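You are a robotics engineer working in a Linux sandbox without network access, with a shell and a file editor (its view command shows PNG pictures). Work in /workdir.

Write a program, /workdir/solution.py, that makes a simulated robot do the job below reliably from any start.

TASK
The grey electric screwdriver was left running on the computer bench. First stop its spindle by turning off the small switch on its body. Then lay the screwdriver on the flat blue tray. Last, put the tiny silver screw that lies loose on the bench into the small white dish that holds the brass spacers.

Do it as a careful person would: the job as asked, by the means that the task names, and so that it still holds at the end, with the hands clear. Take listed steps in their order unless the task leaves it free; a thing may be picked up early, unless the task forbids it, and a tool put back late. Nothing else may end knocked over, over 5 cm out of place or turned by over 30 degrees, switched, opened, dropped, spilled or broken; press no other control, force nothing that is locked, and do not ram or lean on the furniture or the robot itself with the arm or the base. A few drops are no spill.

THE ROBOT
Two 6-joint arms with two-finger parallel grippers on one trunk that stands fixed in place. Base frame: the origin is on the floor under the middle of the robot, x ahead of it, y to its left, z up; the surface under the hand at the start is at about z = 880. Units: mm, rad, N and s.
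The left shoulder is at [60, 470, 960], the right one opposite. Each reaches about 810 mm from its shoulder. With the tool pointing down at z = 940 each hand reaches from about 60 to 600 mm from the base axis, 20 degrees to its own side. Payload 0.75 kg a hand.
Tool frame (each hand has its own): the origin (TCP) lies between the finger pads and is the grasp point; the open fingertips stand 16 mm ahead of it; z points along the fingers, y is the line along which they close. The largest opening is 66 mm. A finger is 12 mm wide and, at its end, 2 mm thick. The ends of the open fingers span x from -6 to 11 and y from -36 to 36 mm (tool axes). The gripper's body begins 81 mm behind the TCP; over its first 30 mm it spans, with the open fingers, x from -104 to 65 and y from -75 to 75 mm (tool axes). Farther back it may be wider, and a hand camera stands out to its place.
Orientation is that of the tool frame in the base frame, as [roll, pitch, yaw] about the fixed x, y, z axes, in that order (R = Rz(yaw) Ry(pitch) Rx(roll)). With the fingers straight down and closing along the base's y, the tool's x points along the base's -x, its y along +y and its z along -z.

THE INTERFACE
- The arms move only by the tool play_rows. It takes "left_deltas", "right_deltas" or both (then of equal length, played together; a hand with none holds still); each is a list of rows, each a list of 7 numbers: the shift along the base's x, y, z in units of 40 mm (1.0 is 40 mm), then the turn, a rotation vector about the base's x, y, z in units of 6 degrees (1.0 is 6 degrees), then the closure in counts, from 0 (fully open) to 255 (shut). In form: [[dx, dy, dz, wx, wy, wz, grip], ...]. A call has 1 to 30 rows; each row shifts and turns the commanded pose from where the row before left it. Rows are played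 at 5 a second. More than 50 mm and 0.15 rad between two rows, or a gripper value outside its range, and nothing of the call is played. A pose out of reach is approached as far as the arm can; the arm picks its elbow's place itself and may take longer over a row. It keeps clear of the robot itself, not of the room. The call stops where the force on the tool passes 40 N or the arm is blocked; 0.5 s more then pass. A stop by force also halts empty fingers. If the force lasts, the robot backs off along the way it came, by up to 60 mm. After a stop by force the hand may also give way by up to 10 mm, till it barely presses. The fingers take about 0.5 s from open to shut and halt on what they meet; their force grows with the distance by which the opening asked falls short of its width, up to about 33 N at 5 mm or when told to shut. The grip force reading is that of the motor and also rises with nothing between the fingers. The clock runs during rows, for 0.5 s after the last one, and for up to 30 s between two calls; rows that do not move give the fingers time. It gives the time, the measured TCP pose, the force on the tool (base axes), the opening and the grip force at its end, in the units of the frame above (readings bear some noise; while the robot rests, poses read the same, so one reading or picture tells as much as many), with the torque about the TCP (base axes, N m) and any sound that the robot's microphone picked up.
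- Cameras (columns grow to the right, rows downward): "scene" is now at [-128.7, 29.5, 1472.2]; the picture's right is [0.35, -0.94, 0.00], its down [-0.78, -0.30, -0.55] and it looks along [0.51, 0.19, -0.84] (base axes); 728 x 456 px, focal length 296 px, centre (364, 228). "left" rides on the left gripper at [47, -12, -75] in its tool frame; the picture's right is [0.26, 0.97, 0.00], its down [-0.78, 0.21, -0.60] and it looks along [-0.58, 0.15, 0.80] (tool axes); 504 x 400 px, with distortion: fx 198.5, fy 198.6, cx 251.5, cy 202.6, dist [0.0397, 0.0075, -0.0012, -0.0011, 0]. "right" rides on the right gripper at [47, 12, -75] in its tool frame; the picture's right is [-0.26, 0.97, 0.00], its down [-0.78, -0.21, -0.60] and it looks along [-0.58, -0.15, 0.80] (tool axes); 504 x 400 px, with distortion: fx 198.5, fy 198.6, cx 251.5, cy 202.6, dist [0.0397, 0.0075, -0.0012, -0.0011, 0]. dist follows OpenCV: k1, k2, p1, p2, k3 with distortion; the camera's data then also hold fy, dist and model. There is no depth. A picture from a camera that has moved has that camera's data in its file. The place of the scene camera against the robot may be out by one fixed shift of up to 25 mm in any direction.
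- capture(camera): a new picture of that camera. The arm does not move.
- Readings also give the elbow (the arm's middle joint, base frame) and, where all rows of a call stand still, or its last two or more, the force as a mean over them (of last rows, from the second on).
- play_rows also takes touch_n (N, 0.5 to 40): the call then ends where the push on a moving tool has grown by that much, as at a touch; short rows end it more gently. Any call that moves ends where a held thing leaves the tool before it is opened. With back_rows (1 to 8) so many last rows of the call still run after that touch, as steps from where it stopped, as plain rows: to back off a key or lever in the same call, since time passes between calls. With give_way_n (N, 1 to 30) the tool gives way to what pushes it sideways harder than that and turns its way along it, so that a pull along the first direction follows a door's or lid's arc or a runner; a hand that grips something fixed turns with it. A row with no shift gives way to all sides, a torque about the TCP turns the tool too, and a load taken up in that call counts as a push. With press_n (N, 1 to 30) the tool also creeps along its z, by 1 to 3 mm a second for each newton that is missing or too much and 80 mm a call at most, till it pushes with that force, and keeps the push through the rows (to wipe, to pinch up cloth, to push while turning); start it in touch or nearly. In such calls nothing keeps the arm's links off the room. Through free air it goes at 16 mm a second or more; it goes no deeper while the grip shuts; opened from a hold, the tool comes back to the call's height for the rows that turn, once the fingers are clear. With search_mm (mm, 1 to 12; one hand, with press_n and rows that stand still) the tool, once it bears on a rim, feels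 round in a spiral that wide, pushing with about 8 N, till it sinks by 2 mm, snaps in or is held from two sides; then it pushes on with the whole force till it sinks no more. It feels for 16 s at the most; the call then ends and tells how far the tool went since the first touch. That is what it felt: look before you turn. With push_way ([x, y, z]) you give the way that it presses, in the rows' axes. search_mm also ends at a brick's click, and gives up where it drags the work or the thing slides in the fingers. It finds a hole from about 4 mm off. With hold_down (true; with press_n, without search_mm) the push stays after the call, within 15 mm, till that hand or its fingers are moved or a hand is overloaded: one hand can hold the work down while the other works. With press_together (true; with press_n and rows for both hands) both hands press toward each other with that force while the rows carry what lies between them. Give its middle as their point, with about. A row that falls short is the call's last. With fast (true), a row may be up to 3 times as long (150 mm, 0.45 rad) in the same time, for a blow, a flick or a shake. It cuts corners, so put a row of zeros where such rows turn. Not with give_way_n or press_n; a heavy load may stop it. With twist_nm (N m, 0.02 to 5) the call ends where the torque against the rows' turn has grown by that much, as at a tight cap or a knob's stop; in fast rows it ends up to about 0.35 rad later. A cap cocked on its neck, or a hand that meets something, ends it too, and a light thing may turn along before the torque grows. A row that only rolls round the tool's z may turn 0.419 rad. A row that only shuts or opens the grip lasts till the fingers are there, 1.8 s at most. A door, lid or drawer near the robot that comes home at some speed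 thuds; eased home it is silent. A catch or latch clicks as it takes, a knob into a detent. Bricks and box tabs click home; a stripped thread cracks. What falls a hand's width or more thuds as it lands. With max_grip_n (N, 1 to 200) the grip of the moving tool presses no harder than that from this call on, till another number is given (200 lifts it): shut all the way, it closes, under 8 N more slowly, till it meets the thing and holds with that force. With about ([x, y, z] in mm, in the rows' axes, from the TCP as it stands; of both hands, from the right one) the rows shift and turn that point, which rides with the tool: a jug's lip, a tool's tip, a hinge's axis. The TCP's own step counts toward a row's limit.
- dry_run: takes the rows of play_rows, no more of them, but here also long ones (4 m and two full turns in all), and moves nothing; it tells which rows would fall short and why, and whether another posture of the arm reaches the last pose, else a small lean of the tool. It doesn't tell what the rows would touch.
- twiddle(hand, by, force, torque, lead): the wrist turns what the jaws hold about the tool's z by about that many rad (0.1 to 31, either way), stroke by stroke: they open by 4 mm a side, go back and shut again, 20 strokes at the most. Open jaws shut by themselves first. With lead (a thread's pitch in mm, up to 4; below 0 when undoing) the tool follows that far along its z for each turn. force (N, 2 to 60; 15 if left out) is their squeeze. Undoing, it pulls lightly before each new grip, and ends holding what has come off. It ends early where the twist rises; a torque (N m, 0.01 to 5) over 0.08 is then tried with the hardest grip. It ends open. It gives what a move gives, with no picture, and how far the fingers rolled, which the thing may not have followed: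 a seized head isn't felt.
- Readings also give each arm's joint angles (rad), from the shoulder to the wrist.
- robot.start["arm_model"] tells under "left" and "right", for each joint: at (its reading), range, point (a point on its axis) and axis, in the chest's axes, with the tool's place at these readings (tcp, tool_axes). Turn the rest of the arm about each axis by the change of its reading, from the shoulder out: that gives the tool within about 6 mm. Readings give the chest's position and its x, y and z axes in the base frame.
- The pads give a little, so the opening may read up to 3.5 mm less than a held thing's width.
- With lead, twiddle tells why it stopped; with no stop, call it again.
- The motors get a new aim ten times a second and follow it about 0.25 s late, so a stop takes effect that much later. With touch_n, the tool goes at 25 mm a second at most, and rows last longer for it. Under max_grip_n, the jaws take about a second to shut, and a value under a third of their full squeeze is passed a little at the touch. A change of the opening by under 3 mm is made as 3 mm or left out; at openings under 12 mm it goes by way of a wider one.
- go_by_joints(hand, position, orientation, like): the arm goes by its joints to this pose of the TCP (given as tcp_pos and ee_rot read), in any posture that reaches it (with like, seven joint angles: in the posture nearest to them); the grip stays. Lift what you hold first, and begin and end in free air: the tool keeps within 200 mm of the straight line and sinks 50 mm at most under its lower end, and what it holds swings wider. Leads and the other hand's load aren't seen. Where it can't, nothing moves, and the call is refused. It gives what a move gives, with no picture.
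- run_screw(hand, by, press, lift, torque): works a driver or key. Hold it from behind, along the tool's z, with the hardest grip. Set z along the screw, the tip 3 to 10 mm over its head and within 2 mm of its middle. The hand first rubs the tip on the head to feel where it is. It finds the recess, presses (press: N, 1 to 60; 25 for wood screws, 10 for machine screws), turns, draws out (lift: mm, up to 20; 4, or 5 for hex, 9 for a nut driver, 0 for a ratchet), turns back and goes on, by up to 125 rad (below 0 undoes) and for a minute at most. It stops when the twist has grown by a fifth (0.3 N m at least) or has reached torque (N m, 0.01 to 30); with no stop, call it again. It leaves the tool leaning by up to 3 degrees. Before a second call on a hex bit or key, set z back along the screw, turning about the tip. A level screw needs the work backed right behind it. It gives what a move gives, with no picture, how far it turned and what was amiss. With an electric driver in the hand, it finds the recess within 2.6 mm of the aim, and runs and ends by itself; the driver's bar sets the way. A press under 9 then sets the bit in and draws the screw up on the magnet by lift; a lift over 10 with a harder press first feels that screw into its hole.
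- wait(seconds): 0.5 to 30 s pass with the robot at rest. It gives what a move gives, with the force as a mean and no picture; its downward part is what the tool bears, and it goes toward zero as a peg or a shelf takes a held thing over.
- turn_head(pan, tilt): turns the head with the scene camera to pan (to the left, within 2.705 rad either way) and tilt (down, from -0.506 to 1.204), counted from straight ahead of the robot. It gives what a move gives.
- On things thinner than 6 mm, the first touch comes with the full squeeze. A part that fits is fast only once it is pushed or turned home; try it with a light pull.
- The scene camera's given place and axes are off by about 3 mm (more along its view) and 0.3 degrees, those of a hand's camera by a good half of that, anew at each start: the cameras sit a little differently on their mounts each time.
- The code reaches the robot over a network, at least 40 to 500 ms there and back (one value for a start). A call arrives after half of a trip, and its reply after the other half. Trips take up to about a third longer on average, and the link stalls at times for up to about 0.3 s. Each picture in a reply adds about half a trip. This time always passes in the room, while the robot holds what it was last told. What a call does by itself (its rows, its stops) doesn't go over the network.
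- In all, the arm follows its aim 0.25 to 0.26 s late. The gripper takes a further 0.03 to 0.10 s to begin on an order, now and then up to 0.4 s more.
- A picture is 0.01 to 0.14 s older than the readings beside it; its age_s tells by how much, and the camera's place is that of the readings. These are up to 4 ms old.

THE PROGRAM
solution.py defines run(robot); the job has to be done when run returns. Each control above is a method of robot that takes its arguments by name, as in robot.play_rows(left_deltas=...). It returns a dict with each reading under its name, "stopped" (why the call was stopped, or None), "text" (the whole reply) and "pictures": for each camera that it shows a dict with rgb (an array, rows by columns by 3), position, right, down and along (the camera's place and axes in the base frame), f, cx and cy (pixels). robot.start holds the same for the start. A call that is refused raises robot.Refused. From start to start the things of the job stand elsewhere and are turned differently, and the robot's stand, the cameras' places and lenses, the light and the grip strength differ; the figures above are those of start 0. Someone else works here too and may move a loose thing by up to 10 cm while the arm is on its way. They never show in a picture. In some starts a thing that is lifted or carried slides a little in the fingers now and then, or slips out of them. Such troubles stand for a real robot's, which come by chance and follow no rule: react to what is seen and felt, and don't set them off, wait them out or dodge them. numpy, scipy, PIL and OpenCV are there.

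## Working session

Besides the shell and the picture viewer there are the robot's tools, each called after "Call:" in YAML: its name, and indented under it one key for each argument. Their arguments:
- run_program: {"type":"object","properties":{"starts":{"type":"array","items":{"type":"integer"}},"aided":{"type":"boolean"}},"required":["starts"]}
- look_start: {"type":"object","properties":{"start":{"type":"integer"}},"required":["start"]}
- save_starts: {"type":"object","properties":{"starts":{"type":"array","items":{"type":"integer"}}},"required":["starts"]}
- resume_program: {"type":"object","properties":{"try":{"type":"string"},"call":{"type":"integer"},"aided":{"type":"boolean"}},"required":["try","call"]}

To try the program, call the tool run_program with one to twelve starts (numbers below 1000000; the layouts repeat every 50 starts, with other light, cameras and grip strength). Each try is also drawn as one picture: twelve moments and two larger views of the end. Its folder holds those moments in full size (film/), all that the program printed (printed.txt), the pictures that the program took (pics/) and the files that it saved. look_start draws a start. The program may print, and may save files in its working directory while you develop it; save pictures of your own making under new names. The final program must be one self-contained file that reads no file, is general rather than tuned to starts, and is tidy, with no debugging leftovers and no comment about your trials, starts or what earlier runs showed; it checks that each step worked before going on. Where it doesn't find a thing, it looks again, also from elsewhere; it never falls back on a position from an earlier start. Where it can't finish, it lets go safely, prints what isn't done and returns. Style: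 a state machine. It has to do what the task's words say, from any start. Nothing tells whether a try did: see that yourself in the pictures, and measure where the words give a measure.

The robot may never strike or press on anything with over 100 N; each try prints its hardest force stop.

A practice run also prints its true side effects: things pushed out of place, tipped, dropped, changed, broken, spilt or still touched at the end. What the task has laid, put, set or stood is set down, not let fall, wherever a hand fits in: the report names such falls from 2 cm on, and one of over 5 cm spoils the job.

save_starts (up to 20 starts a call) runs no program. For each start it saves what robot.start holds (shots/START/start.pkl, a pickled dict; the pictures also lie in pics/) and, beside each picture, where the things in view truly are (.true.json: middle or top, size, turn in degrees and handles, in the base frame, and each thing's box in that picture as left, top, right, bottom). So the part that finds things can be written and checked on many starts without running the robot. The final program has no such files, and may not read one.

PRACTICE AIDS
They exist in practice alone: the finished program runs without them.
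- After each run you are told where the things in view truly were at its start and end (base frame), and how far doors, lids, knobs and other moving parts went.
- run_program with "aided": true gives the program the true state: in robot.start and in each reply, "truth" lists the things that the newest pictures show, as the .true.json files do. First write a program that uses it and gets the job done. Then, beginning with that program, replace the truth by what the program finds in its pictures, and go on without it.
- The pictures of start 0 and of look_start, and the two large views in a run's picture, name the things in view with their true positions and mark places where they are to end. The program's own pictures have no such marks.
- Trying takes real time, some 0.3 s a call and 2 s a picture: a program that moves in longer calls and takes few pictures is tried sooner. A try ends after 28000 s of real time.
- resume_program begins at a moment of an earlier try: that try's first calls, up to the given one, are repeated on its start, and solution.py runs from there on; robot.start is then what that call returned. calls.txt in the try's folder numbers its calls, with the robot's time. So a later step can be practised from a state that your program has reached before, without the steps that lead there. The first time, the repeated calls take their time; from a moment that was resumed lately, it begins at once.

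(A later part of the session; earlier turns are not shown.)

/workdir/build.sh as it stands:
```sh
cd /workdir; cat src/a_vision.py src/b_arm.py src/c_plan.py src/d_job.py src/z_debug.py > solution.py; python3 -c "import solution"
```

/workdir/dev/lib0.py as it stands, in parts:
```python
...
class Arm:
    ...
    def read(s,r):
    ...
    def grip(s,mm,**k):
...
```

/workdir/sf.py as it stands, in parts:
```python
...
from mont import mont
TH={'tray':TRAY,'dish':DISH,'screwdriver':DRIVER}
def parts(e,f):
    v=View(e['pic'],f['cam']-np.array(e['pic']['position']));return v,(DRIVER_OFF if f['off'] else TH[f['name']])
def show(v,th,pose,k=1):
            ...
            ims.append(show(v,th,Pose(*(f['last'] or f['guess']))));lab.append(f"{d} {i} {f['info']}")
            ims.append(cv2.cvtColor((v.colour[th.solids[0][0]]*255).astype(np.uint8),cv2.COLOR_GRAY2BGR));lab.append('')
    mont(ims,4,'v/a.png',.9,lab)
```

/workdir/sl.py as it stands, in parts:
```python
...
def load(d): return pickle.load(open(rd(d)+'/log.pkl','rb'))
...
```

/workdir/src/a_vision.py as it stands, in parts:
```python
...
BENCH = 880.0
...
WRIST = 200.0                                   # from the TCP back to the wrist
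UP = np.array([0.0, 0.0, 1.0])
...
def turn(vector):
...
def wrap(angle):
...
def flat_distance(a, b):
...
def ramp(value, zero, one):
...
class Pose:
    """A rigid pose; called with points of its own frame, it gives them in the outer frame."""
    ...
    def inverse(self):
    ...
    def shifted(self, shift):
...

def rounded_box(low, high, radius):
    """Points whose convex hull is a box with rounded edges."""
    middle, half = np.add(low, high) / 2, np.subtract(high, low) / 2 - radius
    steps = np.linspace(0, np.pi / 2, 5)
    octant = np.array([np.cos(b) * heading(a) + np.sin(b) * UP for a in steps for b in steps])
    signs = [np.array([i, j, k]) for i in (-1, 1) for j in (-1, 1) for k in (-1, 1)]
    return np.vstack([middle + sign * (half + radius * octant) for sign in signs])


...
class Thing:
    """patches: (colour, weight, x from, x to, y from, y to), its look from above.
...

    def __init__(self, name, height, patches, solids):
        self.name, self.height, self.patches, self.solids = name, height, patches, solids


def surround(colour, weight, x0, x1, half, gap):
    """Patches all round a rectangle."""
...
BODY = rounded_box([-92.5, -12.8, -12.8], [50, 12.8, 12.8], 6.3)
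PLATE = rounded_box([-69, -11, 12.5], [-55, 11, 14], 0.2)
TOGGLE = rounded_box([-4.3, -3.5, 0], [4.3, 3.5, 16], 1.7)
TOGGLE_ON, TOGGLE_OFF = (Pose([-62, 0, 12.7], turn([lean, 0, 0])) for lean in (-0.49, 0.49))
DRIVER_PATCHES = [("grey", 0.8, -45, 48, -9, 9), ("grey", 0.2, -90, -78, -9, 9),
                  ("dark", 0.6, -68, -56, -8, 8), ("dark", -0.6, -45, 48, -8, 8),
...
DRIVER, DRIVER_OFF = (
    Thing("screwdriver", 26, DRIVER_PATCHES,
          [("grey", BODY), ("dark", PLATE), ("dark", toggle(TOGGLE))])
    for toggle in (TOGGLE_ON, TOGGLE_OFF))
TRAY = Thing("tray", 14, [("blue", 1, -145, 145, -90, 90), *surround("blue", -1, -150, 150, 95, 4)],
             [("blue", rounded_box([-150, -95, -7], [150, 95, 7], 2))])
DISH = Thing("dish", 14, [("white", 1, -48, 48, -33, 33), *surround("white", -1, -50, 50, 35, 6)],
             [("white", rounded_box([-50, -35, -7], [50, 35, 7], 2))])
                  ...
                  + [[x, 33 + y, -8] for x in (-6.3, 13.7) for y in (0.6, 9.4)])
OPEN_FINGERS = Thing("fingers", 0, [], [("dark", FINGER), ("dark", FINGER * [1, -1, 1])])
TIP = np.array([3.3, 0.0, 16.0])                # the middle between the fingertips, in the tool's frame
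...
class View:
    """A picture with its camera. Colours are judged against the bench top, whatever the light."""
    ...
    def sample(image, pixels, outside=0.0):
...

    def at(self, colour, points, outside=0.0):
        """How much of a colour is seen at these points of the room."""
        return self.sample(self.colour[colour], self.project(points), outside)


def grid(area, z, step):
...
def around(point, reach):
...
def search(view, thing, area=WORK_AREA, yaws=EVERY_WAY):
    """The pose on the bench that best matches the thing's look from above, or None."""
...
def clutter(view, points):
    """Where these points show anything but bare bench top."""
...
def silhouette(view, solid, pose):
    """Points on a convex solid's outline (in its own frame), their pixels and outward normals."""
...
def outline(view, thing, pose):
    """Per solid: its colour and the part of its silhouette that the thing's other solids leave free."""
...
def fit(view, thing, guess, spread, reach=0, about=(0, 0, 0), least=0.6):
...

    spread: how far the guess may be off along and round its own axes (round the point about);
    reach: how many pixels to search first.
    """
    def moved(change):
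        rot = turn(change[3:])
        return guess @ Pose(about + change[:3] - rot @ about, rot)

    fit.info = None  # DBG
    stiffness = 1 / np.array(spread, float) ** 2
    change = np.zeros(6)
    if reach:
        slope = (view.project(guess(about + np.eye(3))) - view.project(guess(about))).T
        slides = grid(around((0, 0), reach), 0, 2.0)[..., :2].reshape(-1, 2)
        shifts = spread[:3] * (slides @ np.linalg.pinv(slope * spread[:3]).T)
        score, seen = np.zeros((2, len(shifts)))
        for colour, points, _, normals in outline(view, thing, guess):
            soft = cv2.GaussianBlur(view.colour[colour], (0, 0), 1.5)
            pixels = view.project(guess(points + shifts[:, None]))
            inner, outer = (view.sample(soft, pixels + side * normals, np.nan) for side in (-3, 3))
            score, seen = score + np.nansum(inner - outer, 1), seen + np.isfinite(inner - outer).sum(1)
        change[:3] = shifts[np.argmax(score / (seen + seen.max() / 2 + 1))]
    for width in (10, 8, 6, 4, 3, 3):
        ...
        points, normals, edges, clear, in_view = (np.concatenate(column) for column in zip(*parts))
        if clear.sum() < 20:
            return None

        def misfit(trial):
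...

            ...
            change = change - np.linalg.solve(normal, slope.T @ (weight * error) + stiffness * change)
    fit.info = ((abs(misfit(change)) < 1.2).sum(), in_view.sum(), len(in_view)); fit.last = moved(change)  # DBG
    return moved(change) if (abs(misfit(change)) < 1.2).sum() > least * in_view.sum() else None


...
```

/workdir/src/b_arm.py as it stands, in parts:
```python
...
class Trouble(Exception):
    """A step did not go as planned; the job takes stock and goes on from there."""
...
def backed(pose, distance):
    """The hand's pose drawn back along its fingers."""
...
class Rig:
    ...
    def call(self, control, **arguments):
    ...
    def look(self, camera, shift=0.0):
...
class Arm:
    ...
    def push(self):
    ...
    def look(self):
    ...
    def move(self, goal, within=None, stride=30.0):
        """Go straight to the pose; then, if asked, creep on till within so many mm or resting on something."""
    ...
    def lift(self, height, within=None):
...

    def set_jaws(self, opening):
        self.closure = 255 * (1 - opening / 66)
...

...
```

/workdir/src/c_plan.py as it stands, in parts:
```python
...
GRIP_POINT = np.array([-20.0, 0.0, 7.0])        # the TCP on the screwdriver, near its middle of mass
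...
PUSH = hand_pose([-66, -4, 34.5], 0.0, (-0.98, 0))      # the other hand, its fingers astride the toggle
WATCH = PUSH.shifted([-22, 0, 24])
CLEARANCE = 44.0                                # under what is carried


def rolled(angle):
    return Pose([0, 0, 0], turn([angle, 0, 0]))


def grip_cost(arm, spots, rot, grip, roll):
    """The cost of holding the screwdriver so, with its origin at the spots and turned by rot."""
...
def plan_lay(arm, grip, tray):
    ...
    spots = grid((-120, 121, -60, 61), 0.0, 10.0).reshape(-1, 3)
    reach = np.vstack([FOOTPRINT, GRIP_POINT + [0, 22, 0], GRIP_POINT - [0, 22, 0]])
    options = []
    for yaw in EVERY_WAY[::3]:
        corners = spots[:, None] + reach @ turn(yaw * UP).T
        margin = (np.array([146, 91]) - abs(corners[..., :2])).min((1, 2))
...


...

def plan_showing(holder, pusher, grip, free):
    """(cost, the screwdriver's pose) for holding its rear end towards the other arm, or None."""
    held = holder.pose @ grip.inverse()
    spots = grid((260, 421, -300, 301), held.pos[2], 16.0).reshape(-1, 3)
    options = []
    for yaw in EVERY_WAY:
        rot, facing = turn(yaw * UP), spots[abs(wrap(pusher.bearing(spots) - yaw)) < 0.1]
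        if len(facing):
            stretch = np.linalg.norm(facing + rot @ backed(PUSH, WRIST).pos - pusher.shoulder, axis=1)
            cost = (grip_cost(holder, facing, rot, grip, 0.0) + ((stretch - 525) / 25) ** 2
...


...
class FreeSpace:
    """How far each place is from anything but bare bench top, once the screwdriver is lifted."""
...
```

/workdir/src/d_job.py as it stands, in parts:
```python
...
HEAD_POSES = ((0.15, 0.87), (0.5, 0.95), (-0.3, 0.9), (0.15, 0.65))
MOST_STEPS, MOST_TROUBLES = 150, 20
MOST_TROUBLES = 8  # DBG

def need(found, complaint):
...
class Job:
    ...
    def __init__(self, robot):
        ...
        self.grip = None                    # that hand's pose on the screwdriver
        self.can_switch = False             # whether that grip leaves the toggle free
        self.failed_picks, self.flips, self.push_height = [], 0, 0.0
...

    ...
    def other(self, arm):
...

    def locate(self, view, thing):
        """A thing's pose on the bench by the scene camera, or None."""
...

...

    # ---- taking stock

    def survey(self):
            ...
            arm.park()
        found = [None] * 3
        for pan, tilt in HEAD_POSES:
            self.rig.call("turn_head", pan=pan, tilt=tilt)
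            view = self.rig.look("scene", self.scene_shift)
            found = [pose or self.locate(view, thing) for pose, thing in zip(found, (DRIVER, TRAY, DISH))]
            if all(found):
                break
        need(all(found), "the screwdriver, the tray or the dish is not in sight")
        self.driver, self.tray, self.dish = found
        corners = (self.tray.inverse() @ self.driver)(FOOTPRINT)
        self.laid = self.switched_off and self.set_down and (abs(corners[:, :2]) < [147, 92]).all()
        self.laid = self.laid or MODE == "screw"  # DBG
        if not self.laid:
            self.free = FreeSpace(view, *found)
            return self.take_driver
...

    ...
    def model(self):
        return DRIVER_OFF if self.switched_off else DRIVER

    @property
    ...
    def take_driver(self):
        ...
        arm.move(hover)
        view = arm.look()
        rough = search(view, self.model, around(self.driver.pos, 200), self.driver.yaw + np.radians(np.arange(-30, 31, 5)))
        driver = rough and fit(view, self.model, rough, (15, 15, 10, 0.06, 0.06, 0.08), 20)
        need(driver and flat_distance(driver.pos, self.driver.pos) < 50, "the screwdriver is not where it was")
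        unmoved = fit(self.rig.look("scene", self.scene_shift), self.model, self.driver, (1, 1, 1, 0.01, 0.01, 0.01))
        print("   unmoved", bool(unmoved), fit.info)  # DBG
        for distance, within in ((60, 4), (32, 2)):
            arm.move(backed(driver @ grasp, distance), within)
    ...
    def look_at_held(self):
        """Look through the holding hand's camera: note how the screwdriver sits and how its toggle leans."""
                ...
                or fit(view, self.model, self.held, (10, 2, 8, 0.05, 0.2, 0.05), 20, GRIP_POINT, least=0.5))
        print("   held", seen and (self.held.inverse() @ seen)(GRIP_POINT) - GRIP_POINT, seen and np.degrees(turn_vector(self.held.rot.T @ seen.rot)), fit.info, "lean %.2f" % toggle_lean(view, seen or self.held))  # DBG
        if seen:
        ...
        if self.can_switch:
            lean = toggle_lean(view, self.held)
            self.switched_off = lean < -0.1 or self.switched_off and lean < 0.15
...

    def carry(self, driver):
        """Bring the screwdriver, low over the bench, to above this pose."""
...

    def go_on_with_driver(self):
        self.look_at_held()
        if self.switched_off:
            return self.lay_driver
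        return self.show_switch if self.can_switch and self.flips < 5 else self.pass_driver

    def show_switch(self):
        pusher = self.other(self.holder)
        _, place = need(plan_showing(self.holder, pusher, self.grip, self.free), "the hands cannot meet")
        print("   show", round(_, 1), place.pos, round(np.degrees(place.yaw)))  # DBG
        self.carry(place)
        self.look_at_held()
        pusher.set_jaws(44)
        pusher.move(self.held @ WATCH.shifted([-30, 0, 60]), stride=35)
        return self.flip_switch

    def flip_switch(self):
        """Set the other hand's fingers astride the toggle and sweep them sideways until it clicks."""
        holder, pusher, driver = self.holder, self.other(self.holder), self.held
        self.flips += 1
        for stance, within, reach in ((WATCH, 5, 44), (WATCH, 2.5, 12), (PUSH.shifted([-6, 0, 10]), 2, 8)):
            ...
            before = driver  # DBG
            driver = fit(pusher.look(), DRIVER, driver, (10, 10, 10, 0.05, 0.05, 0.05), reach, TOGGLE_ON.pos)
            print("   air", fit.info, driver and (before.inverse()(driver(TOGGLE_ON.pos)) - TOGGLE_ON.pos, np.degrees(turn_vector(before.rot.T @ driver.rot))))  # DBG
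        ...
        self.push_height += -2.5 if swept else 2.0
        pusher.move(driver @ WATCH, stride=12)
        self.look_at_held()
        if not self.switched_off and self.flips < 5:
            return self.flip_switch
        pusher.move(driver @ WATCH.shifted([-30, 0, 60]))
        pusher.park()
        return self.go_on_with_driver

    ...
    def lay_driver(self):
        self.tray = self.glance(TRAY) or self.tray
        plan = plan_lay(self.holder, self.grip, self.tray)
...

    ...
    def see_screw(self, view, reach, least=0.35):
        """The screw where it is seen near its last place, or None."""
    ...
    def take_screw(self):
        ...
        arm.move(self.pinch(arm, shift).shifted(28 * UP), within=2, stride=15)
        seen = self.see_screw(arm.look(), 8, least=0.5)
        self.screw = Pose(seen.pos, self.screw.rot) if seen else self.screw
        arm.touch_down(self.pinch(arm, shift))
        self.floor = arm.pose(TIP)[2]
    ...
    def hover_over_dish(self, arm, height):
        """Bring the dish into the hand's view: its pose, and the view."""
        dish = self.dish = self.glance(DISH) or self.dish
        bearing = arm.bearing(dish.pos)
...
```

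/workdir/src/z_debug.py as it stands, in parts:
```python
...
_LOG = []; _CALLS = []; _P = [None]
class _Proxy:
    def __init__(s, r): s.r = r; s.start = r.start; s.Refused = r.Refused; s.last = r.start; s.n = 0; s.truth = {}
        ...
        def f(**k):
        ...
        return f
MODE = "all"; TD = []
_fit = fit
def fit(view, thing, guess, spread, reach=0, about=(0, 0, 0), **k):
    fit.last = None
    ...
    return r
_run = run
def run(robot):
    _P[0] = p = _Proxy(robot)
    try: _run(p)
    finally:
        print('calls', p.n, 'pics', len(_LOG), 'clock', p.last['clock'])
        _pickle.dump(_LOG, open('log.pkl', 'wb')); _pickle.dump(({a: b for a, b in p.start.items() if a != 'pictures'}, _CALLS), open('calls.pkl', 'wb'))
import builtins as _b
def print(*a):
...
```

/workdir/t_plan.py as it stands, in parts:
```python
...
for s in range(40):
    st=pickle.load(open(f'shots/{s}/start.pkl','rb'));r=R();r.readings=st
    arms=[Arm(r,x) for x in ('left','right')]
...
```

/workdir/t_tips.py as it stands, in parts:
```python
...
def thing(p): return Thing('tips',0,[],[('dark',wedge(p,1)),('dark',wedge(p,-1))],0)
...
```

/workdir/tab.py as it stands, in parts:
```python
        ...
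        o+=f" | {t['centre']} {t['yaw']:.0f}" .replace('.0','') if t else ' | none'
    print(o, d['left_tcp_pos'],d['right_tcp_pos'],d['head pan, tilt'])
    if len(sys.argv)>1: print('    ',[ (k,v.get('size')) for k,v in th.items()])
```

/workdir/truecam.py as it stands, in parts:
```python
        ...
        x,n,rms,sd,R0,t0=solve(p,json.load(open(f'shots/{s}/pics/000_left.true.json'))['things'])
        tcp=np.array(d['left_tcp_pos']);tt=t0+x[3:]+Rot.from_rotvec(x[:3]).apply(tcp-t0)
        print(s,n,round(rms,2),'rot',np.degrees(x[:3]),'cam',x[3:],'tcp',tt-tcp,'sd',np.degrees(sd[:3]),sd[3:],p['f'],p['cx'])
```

View /workdir/v/a.png

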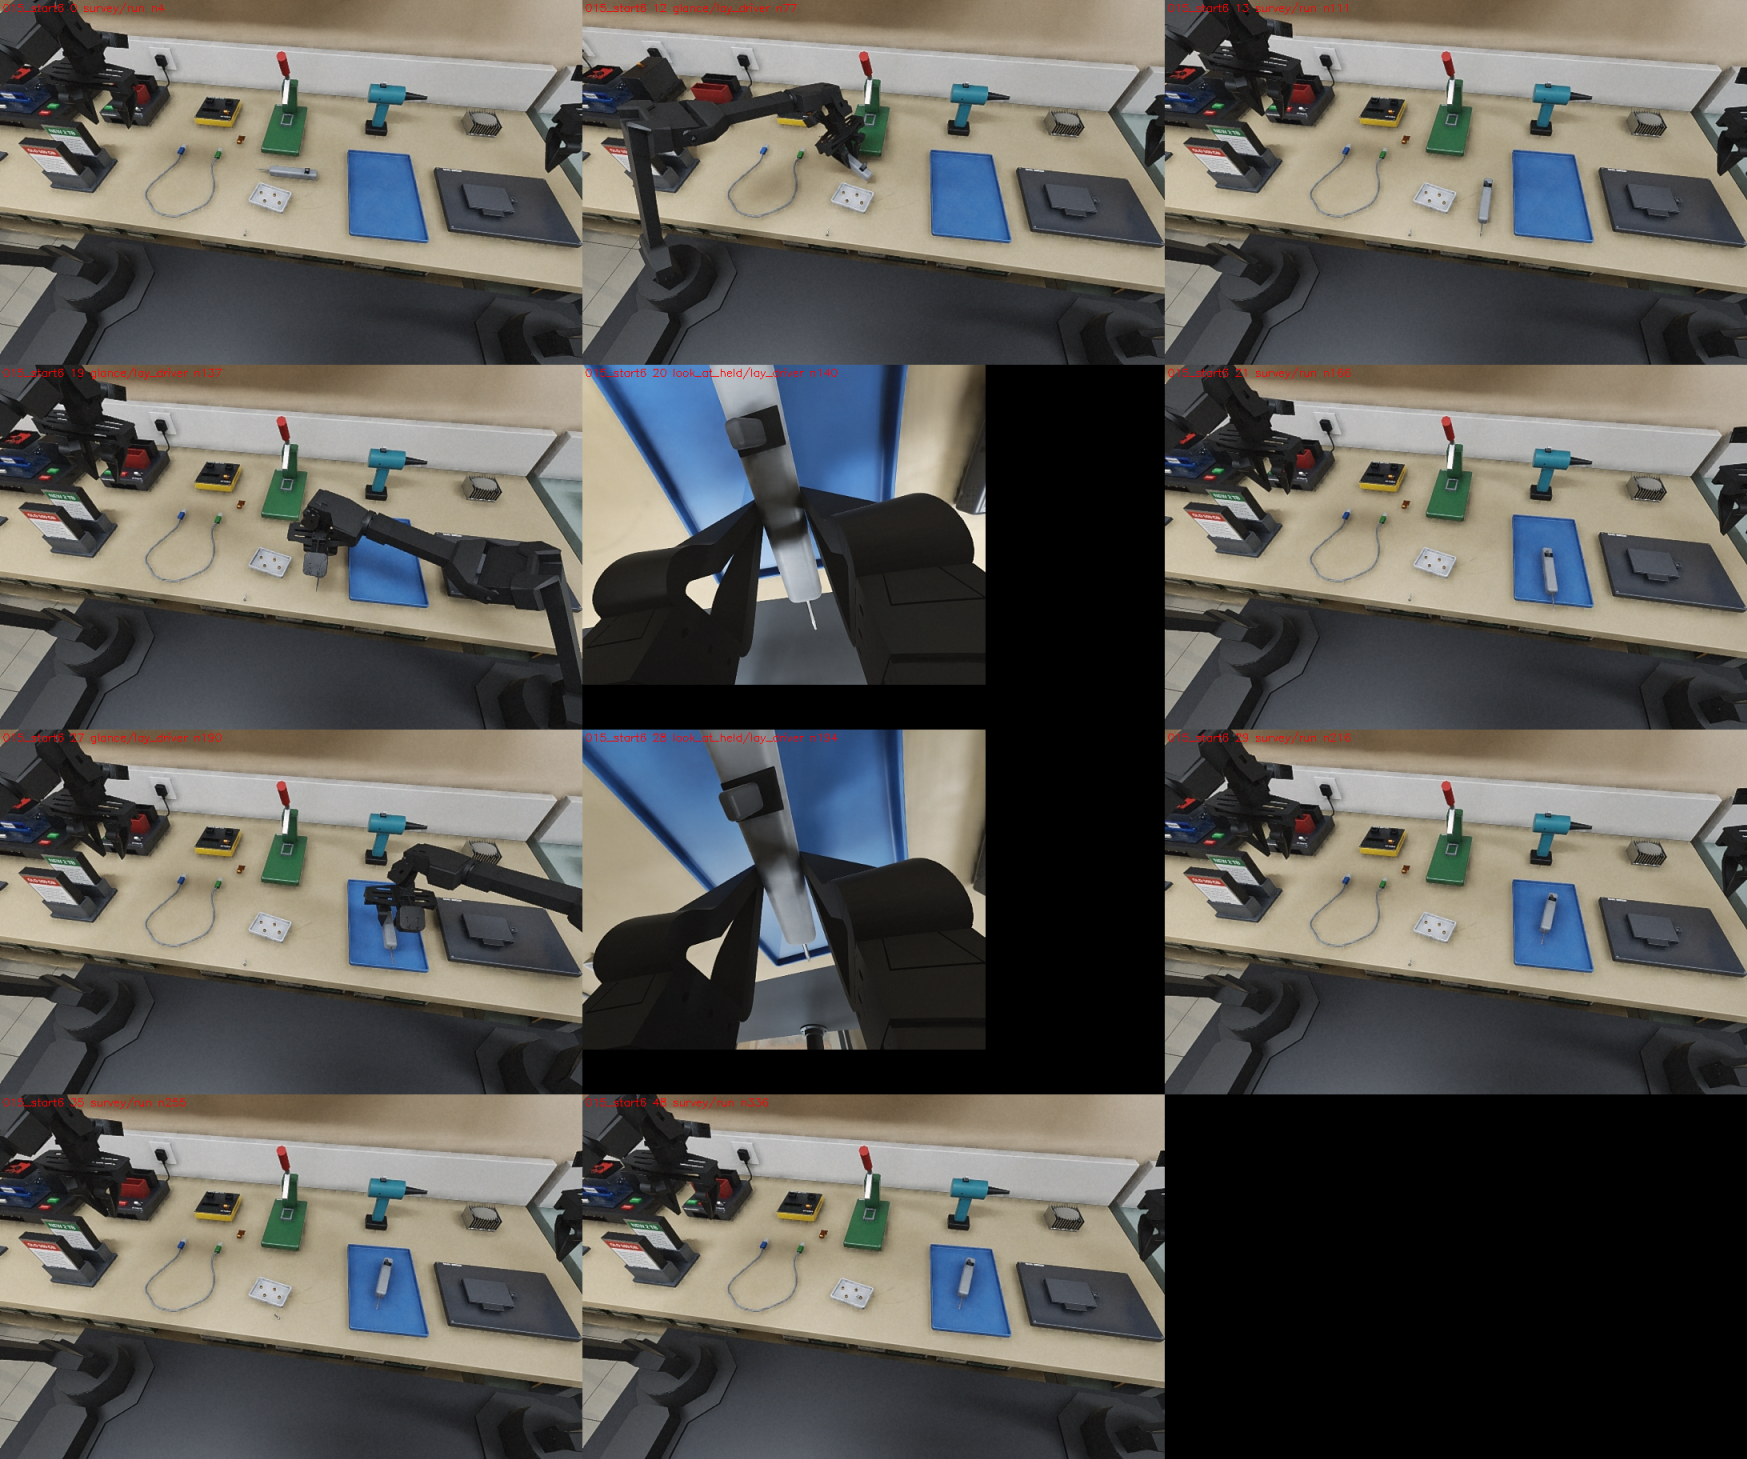

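```bash
cd /workdir && cp -r src src_018 && cat > ed.py <<'EOF'
A,B,C,D='src/a_vision.py','src/b_arm.py','src/c_plan.py','src/d_job.py'
def sub(f,a,b):
    s=open(f).read(); assert s.count(a)==1,(f,a,s.count(a)); open(f,'w').write(s.replace(a,b))
def between(f,a,b,new):
    s=open(f).read(); assert s.count(a)==1,(f,a,s.count(a)); i=s.index(a); j=s.index(b,i) if b else len(s); open(f,'w').write(s[:i]+new+s[j:])
EOF
python3 - <<'EOF'
from ed import *
# ---- vision
sub(C,'''def rolled(angle):
    return Pose([0, 0, 0], turn([angle, 0, 0]))


''','')
sub(A,'''def rounded_box(low''','''def rolled(angle):
    return Pose([0, 0, 0], turn([angle, 0, 0]))


def rounded_box(low''')
between(A,'DRIVER_PATCHES = [','TRAY = Thing','''END_FOR_END = Pose.level([-42.5, 0, 0], np.pi)
SIDES = (0.0, np.pi / 2, -np.pi / 2)            # it lies upright, or has rolled onto either side


def driver_model(side=0.0, off=False):
    """The screwdriver in a level frame, rolled about its axis by side."""
    toggle = ("dark", (rolled(side) @ (TOGGLE_OFF if off else TOGGLE_ON))(TOGGLE))
    patches = [("grey", 0.8, -45, 48, -9, 9), ("grey", 0.2, -90, -78, -9, 9), ("dark", 0.6, -68, -56, -8, 8),
               ("dark", -0.6, -45, 48, -8, 8), *surround("grey", -1, -92, 50, 13, 12)]
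    return Thing(26, patches, [toggle, ("grey", BODY)] if side else [("grey", BODY), ("dark", PLATE), toggle])


''')
sub(A,'TRAY = Thing("tray", 14,','TRAY = Thing(14,')
sub(A,'DISH = Thing("dish", 14,','DISH = Thing(14,')
sub(A,'Thing("fingers", 0,','Thing(0,')
sub(A,'''    def __init__(self, name, height, patches, solids):
        self.name, self.height, self.patches, self.solids = name, height, patches, solids''','''    def __init__(self, height, patches, solids):
        self.height, self.patches, self.solids = height, patches, solids''')
between(A,'def fit(view','    def moved(change)','''def match(view, thing, guess, spread, reach=0, about=(0, 0, 0)):
    """Fit the thing's outline to the picture: (the share of it that agrees, its pose).

    spread: how far the guess may be off along and round its own axes (round the point about);
    reach: how many pixels to search first.
    """
''')
sub(A,'    fit.info = None  # DBG\n','')
sub(A,'''        if clear.sum() < 20:
            return None
''','''        if clear.sum() < 20:
            return 0.0, guess
''')
between(A,'    fit.info = ((abs',None,'''    return (abs(misfit(change)) < 1.2).sum() / in_view.sum(), moved(change)


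def fit(*arguments, least=0.6):
    """The matched pose, or None where too little of the outline agrees."""
    agreement, pose = match(*arguments)
    return pose if agreement > least else None


def edge_share(view, pixels, normals):
    """The share of these outline points at which the picture has an edge."""
    profile = view.sample(view.light, pixels[:, None] + np.arange(-4.0, 4.1)[:, None] * normals[:, None])
    return ramp(abs(profile[:, 2:] - profile[:, :-2]).max(1), 0.05, 0.2).mean()


def toggle_lean(view, driver):
    """Above zero where the toggle's outline shows on its on side, below zero where on its off side."""
    on, off = (edge_share(view, *silhouette(view, toggle(TOGGLE), driver)[1:]) for toggle in (TOGGLE_ON, TOGGLE_OFF))
    return on - off


def identify_driver(view, rough, off):
    """(side, pose) of the screwdriver that lies roughly here, either way round, or None; its switch tells which."""
    options = []
    for guess in (rough, rough @ END_FOR_END):
        for side in SIDES:
            model = driver_model(side, off)
            agreement, pose = match(view, model, guess, (15, 15, 10, 0.06, 0.06, 0.08), 20)
            switch = [edge_share(view, *part[2:]) for part in outline(view, model, pose) if part[0] == "dark"]
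            TD.append("%.2f+%.2f" % (agreement, np.mean(switch or [0])))  # DBG
            if agreement > 0.55 and switch:
                options.append((agreement + np.mean(switch) + 0.1 * (side == 0), side, pose))
    return max(options, key=lambda option: option[0])[1:] if options else None
''')
sub(A,'''    def at(self, colour''','''    def hide(self, thing, pose):
        """Keep a thing that is known from being taken for the screwdriver."""
        pixels = silhouette(self, thing.solids[0][1], pose)[1]
        cv2.fillConvexPoly(self.colour["grey"], pixels.round().astype(np.int32), 0.0)

    def at(self, colour''')
# ---- plan
sub(C,"GRIP_POINT + [0, 22, 0], GRIP_POINT - [0, 22, 0]])","[[x, y, 0] for x in (-62, GRIP_POINT[0]) for y in (-22, 22)]])")
sub(C,'CLEARANCE = 44.0 ','CLEARANCE = 40.0 ')
sub(C,'''def plan_showing(holder, pusher, grip, free):
    """(cost, the screwdriver's pose) for holding its rear end towards the other arm, or None."""
    held = holder.pose @ grip.inverse()
    spots = grid((260, 421, -300, 301), held.pos[2], 16.0).reshape(-1, 3)
''','''def plan_showing(holder, pusher, grip, side, free):
    """(cost, the screwdriver's pose) for holding its rear end towards the other arm, or None.

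    Where it is held on its side, the two hands share that roll, and need more room below.
    """
    held = holder.pose @ grip.inverse()
    spots = grid((260, 421, -300, 301), BENCH + 13 + CLEARANCE + 25 * abs(side), 16.0).reshape(-1, 3)
    wrist = rolled(side)(backed(PUSH, WRIST).pos)
''')
sub(C,"rot, facing = turn(yaw * UP), spots","rot, facing = turn(yaw * UP) @ rolled(-side / 2).rot, spots")
sub(C,"facing + rot @ backed(PUSH, WRIST).pos - pusher","facing + rot @ wrist - pusher")
# ---- job
between(D,'    def locate(self','    # ---- taking stock','''    def locate(self, view, thing, last=None):
        """A thing's pose on the bench by the scene camera, or None. The last pose helps where it is partly hidden."""
        rough = search(view, thing)
        agreement, fine = max((match(view, thing, guess, (10, 10, 8, 1e-3, 1e-3, 0.1), 10 * (guess is last))
                               for guess in (last, rough) if guess), key=lambda entry: entry[0], default=(0, None))
        if agreement < 0.6:
            return last or rough
        ray = fine.pos - view.camera.pos
        return fine.shifted(ray * (BENCH + thing.height / 2 - fine.pos[2]) / ray[2])

    def glance(self, thing, last):
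        return self.locate(self.rig.look("scene", self.scene_shift), thing, last)

''')
between(D,'        found = [None] * 3','        corners = ','''        for pan, tilt in HEAD_POSES:
            self.rig.call("turn_head", pan=pan, tilt=tilt)
            view = self.rig.look("scene", self.scene_shift)
            self.tray, self.dish = self.locate(view, TRAY), self.locate(view, DISH)
            if self.tray and self.dish:
                view.hide(DISH, self.dish)
                self.driver = self.locate(view, self.model)
                if self.driver:
                    break
        else:
            raise Trouble("the screwdriver, the tray or the dish is not in sight")
''')
sub(D,"FreeSpace(view, *found)","FreeSpace(view, self.driver, self.tray, self.dish)")
sub(D,"        return DRIVER_OFF if self.switched_off else DRIVER\n","        return driver_model(self.side, self.switched_off)\n")
sub(D,"        self.can_switch = False ","        self.side = 0.0                     # how far the screwdriver has rolled over\n        self.can_switch = False ")
between(D,'        need(driver and flat_distance(driver.pos, self.driver.pos) < 50','        for distance, within in','''        self.side, driver = need(rough and identify_driver(view, rough, self.switched_off),
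                                 "the screwdriver is not where it was")
        print("   identify", self.side, " ".join(TD)); TD.clear()  # DBG
        if flat_distance(driver.pos, self.driver.pos) > 50 or abs(wrap(driver.yaw - self.driver.yaw)) > 0.6:
            self.driver = Pose.level(driver.pos, driver.yaw)
            return self.take_driver
        unmoved = fit(self.rig.look("scene", self.scene_shift), self.model, self.driver, (1, 1, 1, 0.01, 0.01, 0.01))
        print("   unmoved", bool(unmoved), fit.info)  # DBG
''')
sub(D,"        driver = rough and fit(view, self.model, rough, (15, 15, 10, 0.06, 0.06, 0.08), 20)\n","")
sub(D,"lean = toggle_lean(view, self.held)","lean = toggle_lean(view, self.held @ rolled(self.side))")
sub(D,'toggle_lean(view, seen or self.held))','toggle_lean(view, (seen or self.held) @ rolled(self.side)))')
between(D,'    def carry(self','    def go_on_with_driver','''    def carry(self, driver, clearance=CLEARANCE):
        """Bring the screwdriver, level and low over the bench, to above this pose; it is drawn back before it turns."""
        arm, held = self.holder, self.held
        height = self.floor + 13 + clearance
        goal = Pose([*driver.pos[:2], height], driver.rot) @ self.grip
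        if np.linalg.norm(goal.pos - arm.pose.pos) > 20:
            arm.take_up_slack()
            level = Pose.level([*held.pos[:2], max(height, self.held.pos[2])], held.yaw) @ self.grip
            if held.tilt > 0.06:
                arm.move(level, stride=12)
            if level.pos[0] > goal.pos[0] + 40:
                arm.move(arm.pose.shifted([goal.pos[0] - level.pos[0], 0, 0]), stride=18)
                arm.take_up_slack()
        arm.move(goal, within=4, stride=18)

''')
sub(D,"plan_showing(self.holder, pusher, self.grip, self.free)","plan_showing(self.holder, pusher, self.grip, self.side, self.free)")
sub(D,"        self.carry(place)\n","        self.carry(place, place.pos[2] - BENCH - 13)\n")
sub(D,"pusher.move(self.held @ WATCH.shifted([-30, 0, 60]), stride=35)","pusher.move((self.held @ rolled(self.side) @ WATCH).shifted(self.held.rot @ [-30, 0, 0] + 60 * UP), stride=35)")
sub(D,"self.other(self.holder), self.held\n","self.other(self.holder), self.held @ rolled(self.side)\n")
sub(D,"fit(pusher.look(), DRIVER, driver, (10, 10, 10, 0.05, 0.05, 0.05), reach, TOGGLE_ON.pos)","fit(pusher.look(), driver_model(), driver, (10, 10, 10, 0.05, 0.05, 0.05), reach, TOGGLE_ON.pos,\n                         least=0.5)")
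sub(D,'''        pusher.move(driver @ WATCH, stride=12)
''','''        self.switched_off = self.rig.clicks > clicks
        pusher.move(driver @ push.shifted(10 * UP), within=3, stride=8)
        pusher.move(driver @ WATCH, stride=12)
''')
sub(D,"        pusher.move(driver @ WATCH.shifted([-30, 0, 60]))\n","        pusher.move(pusher.pose.shifted(driver.rot @ [-30, 0, 0] + 60 * UP))\n")
sub(D,"self.tray = self.glance(TRAY) or self.tray","self.tray = self.glance(TRAY, self.tray)")
sub(D,"self.glance(DISH) or self.dish","self.glance(DISH, self.dish)")
sub(D,'''        seen = self.see_screw(arm.look(), 8, least=0.5)
        self.screw = Pose(seen.pos, self.screw.rot) if seen else self.screw
''','''        view = arm.look()
        seen = self.see_screw(view, 8, least=0.5)
        self.screw = Pose(seen.pos, self.screw.rot) if seen else self.screw
        print("   there", clutter(view, self.screw(grid((-8, 9, -3, 4), 0.0, 1.0))).mean())  # DBG
        need(clutter(view, self.screw(grid((-8, 9, -3, 4), 0.0, 1.0))).mean() > 0.15, "the screw has moved")
''')
sub(B,'''    def set_jaws(self''','''    def take_up_slack(self):
        """Rise a little: the joints then bear the arm from below, and it does not dip when it next draws in."""
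        self.lift(6, within=3)

    def set_jaws(self''')
sub(D,'''        self.look_at_held()
        if self.switched_off:
            return self.lay_driver
''','''        self.look_at_held()
        if MODE[:3] == "tip" and self.switched_off == (MODE[3] == "1") and not hasattr(self, "tipped"):  # DBG
            self.tipped = True; a = self.holder; h = self.held  # DBG
            a.move(Pose.level(h.pos + [-20, 0, 25], h.yaw) @ rolled(1.0 if MODE[4] == "+" else -1.0) @ self.grip, within=4); a.set_jaws(66); a.lift(60)  # DBG
            raise Trouble("tipped on purpose")  # DBG
        if self.switched_off:
            return self.lay_driver
''')
Z='src/z_debug.py'
between(Z,'_fit = fit','_run = run','''_match = match
def match(view, thing, guess, spread, reach=0, about=(0, 0, 0)):
    r = _match(view, thing, guess, spread, reach, about); fit.info = round(float(r[0]), 2)
    if _LOG: _LOG[-1]['fits'].append(dict(thing=(thing.height, thing.patches, thing.solids), cam=view.camera.pos, guess=(guess.pos, guess.rot), spread=spread, reach=reach, about=about, last=(r[1].pos, r[1].rot), info=fit.info))
    return r
''')
sub('sf.py',"TH={'tray':TRAY,'dish':DISH,'screwdriver':DRIVER}\n","")
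sub('sf.py',"(DRIVER_OFF if f['off'] else TH[f['name']])","Thing(*f['thing'])")
sub('sf.py',"v.colour[th.solids[0][0]]","v.colour[th.patches[0][0]]")
EOF
sh build.sh; cat > t_id.py <<'EOF'
# identify_driver on all logged hover pictures; locate on scene pictures
import sys,glob,pickle,time
exec(open('src/a_vision.py').read()); TD=[]
np.set_printoptions(precision=0,suppress=True,linewidth=200,legacy='1.25')
from sl import load
L=load('017_start1')
for i in (13,20,22):
    v=View(L[i]['pic']);d=search(v,DISH);d=fit(v,DISH,d,(10,10,8,1e-3,1e-3,.1));a=search(v,driver_model());v.hide(DISH,d);b=search(v,driver_model())
    print(d.pos,a.pos,np.degrees(a.yaw),b.pos,np.degrees(b.yaw))
for d in sorted(glob.glob('runs/01[578]_*')):
    L=load(d[5:]);n=0
    for i,e in enumerate(L):
        if e['tag'].startswith('take_driver') and L[i-1]['tag'].startswith('survey') and n<3:
            n+=1;v=View(e['pic']);r=search(v,driver_model(),around(e['read'][e['side']+'_tcp_pos'],150))
            t=time.time();res=r and identify_driver(v,r,any('flip' in x['tag'] for x in L[:i]))
            print(d[5:],i,res and ('%.1f'%res[0],res[1].pos,round(np.degrees(res[1].yaw))),' '.join(TD),'%.1fs'%(time.time()-t));TD.clear()
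EOF
python3 t_id.py
```

```text
[250. 164. 886.] [405. 167. 893.] 50.00000000000001 [405. 167. 893.] 50.00000000000001
[215. 180. 887.] [214. 198. 893.] -19.999999999999993 [314. 181. 893.] 45.00000000000001
[214. 180. 887.] [214. 198. 893.] -19.999999999999993 [314. 181. 893.] 45.00000000000001
015_start12 1 ('0.0', array([504.,  15., 888.]), -88) 0.91+0.87 0.85+0.03 0.89+0.29 0.72+0.21 0.85+0.14 0.84+0.00 0.1s
015_start12 6 ('0.0', array([504.,  15., 889.]), -88) 0.89+0.91 0.84+0.00 0.89+0.27 0.73+0.18 0.85+0.12 0.83+0.00 0.1s
015_start12 11 ('0.0', array([504.,  15., 888.]), -88) 0.91+0.88 0.87+0.02 0.88+0.32 0.73+0.24 0.84+0.16 0.84+0.01 0.1s
015_start25 1 ('0.0', array([402., 229., 891.]), 79) 0.94+1.00 0.86+0.10 0.85+0.00 0.80+0.21 0.85+0.00 0.85+0.10 0.1s
015_start33 1 ('0.0', array([417., 199., 887.]), 127) 0.97+1.00 0.88+0.18 0.87+0.00 0.79+0.18 0.87+0.00 0.87+0.06 0.1s
015_start4 1 ('0.0', array([488., 176., 892.]), 90) 0.99+1.00 0.85+0.29 0.84+0.24 0.72+0.13 0.83+0.00 0.87+0.10 0.1s
015_start5 1 ('0.0', array([388., 190., 882.]), 78) 0.98+1.00 0.87+0.12 0.87+0.00 0.82+0.10 0.87+0.00 0.87+0.25 0.1s
015_start6 1 ('0.0', array([418.,  85., 895.]), 91) 0.92+1.00 0.86+0.47 0.83+0.00 0.71+0.16 0.83+0.00 0.87+0.05 0.1s
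015_start6 14 ('0.0', array([314.,  -1., 886.]), 176) 0.98+1.00 0.91+0.00 0.91+0.00 0.84+0.39 0.91+0.06 0.91+0.00 0.1s
015_start6 22 ('0.0', array([ 316., -169.,  906.]), 180) 0.91+1.00 0.82+0.00 0.81+0.00 0.79+0.45 0.82+0.11 0.82+0.00 0.1s
017_start1 1 ('0.0', array([372., 108., 893.]), 75) 0.93+1.00 0.85+0.25 0.85+0.00 0.76+0.26 0.85+0.00 0.85+0.04 0.1s
017_start1 14 ('0.0', array([391., 157., 886.]), 49) 1.00+1.00 0.89+0.06 0.89+0.00 0.81+0.10 0.91+0.01 0.89+0.27 0.1s
017_start1 21 None 0.49+0.55 0.57+0.00 0.57+0.00 0.35+0.15 0.50+0.52 0.51+0.00 0.1s
017_start12 1 ('0.0', array([504.,  15., 888.]), -88) 0.92+0.85 0.86+0.02 0.87+0.29 0.73+0.17 0.85+0.08 0.84+0.01 0.1s
017_start12 6 ('0.0', array([405.,  22., 888.]), -100) 0.93+0.99 0.75+0.00 0.78+0.02 0.67+0.06 0.76+0.00 0.76+0.07 0.1s
017_start12 19 ('0.0', array([337.,  76., 896.]), 29) 0.95+1.00 0.85+0.05 0.85+0.00 0.77+0.08 0.87+0.00 0.86+0.09 0.1s
017_start17 1 ('0.0', array([497.,  13., 888.]), -72) 0.99+1.00 0.87+0.00 0.92+0.92 0.78+0.30 0.86+0.06 0.85+0.01 0.1s
017_start17 22 ('0.0', array([303., 111., 889.]), 57) 0.99+1.00 0.83+0.19 0.82+0.08 0.75+0.11 0.83+0.00 0.83+0.00 0.1s
017_start19 1 ('0.0', array([474.,  84., 893.]), 122) 0.89+1.00 0.83+0.08 0.82+0.00 0.71+0.07 0.82+0.00 0.82+0.08 0.1s
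017_start19 22 ('0.0', array([326., 142., 895.]), 72) 0.95+0.98 0.89+0.24 0.88+0.02 0.80+0.14 0.89+0.00 0.89+0.07 0.1s
017_start24 1 ('0.0', array([490.,  25., 884.]), 89) 0.98+1.00 0.87+0.09 0.87+0.00 0.82+0.11 0.88+0.05 0.90+0.21 0.1s
017_start24 14 ('0.0', array([267.,  48., 886.]), 81) 0.97+0.93 0.88+0.03 0.87+0.08 0.80+0.13 0.88+0.24 0.88+0.05 0.1s
017_start8 1 ('0.0', array([511., 156., 888.]), 89) 0.95+1.00 0.89+0.07 0.88+0.00 0.81+0.60 0.88+0.00 0.91+0.23 0.1s
018_start3 1 ('0.0', array([443., 196., 892.]), -106) 0.99+1.00 0.87+0.00 0.89+0.47 0.81+0.33 0.87+0.01 0.87+0.00 0.1s
018_start7 1 ('0.0', array([418., 203., 889.]), 86) 0.95+1.00 0.85+0.20 0.82+0.00 0.75+0.16 0.83+0.00 0.85+0.14 0.1s
018_start7 5 ('0.0', array([363., 162., 892.]), 90) 0.99+1.00 0.87+0.22 0.87+0.00 0.80+0.12 0.87+0.00 0.89+0.25 0.1s
018_start9 1 ('0.0', array([393., 172., 891.]), -58) 0.98+1.00 0.91+0.00 0.92+0.10 0.84+0.36 0.91+0.00 0.91+0.00 0.1s
```

```bash
cd /workdir && python3 - <<'EOF'
import pickle
from ed import *
M={}
for s,m in {0:'tip0+',2:'tip0-',11:'tip1+',14:'tip1-',16:'tip0+',18:'tip0-'}.items():
    st=pickle.load(open(f'shots/{s}/start.pkl','rb'));M[tuple(round(x) for x in st['left_tcp_pos']+st['right_tcp_pos'])]=m
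sub('src/z_debug.py',"    _P[0] = p = _Proxy(robot)\n","    _P[0] = p = _Proxy(robot)\n    global MODE\n    for key, mode in MODES.items():\n        if abs(np.r_[p.start['left_tcp_pos'], p.start['right_tcp_pos']] - key).max() < 1.5: MODE = mode; print('MODE', mode)\n")
sub('src/z_debug.py','MODE = "all"; TD = []\n','MODE = "all"; TD = []\nMODES = %r\n'%M)
EOF
sed -i 's/MOST_TROUBLES = 8  # DBG/MOST_TROUBLES = 6  # DBG/' src/d_job.py; sh build.sh; python3 -c "import solution"
```

```text
(no output)
```

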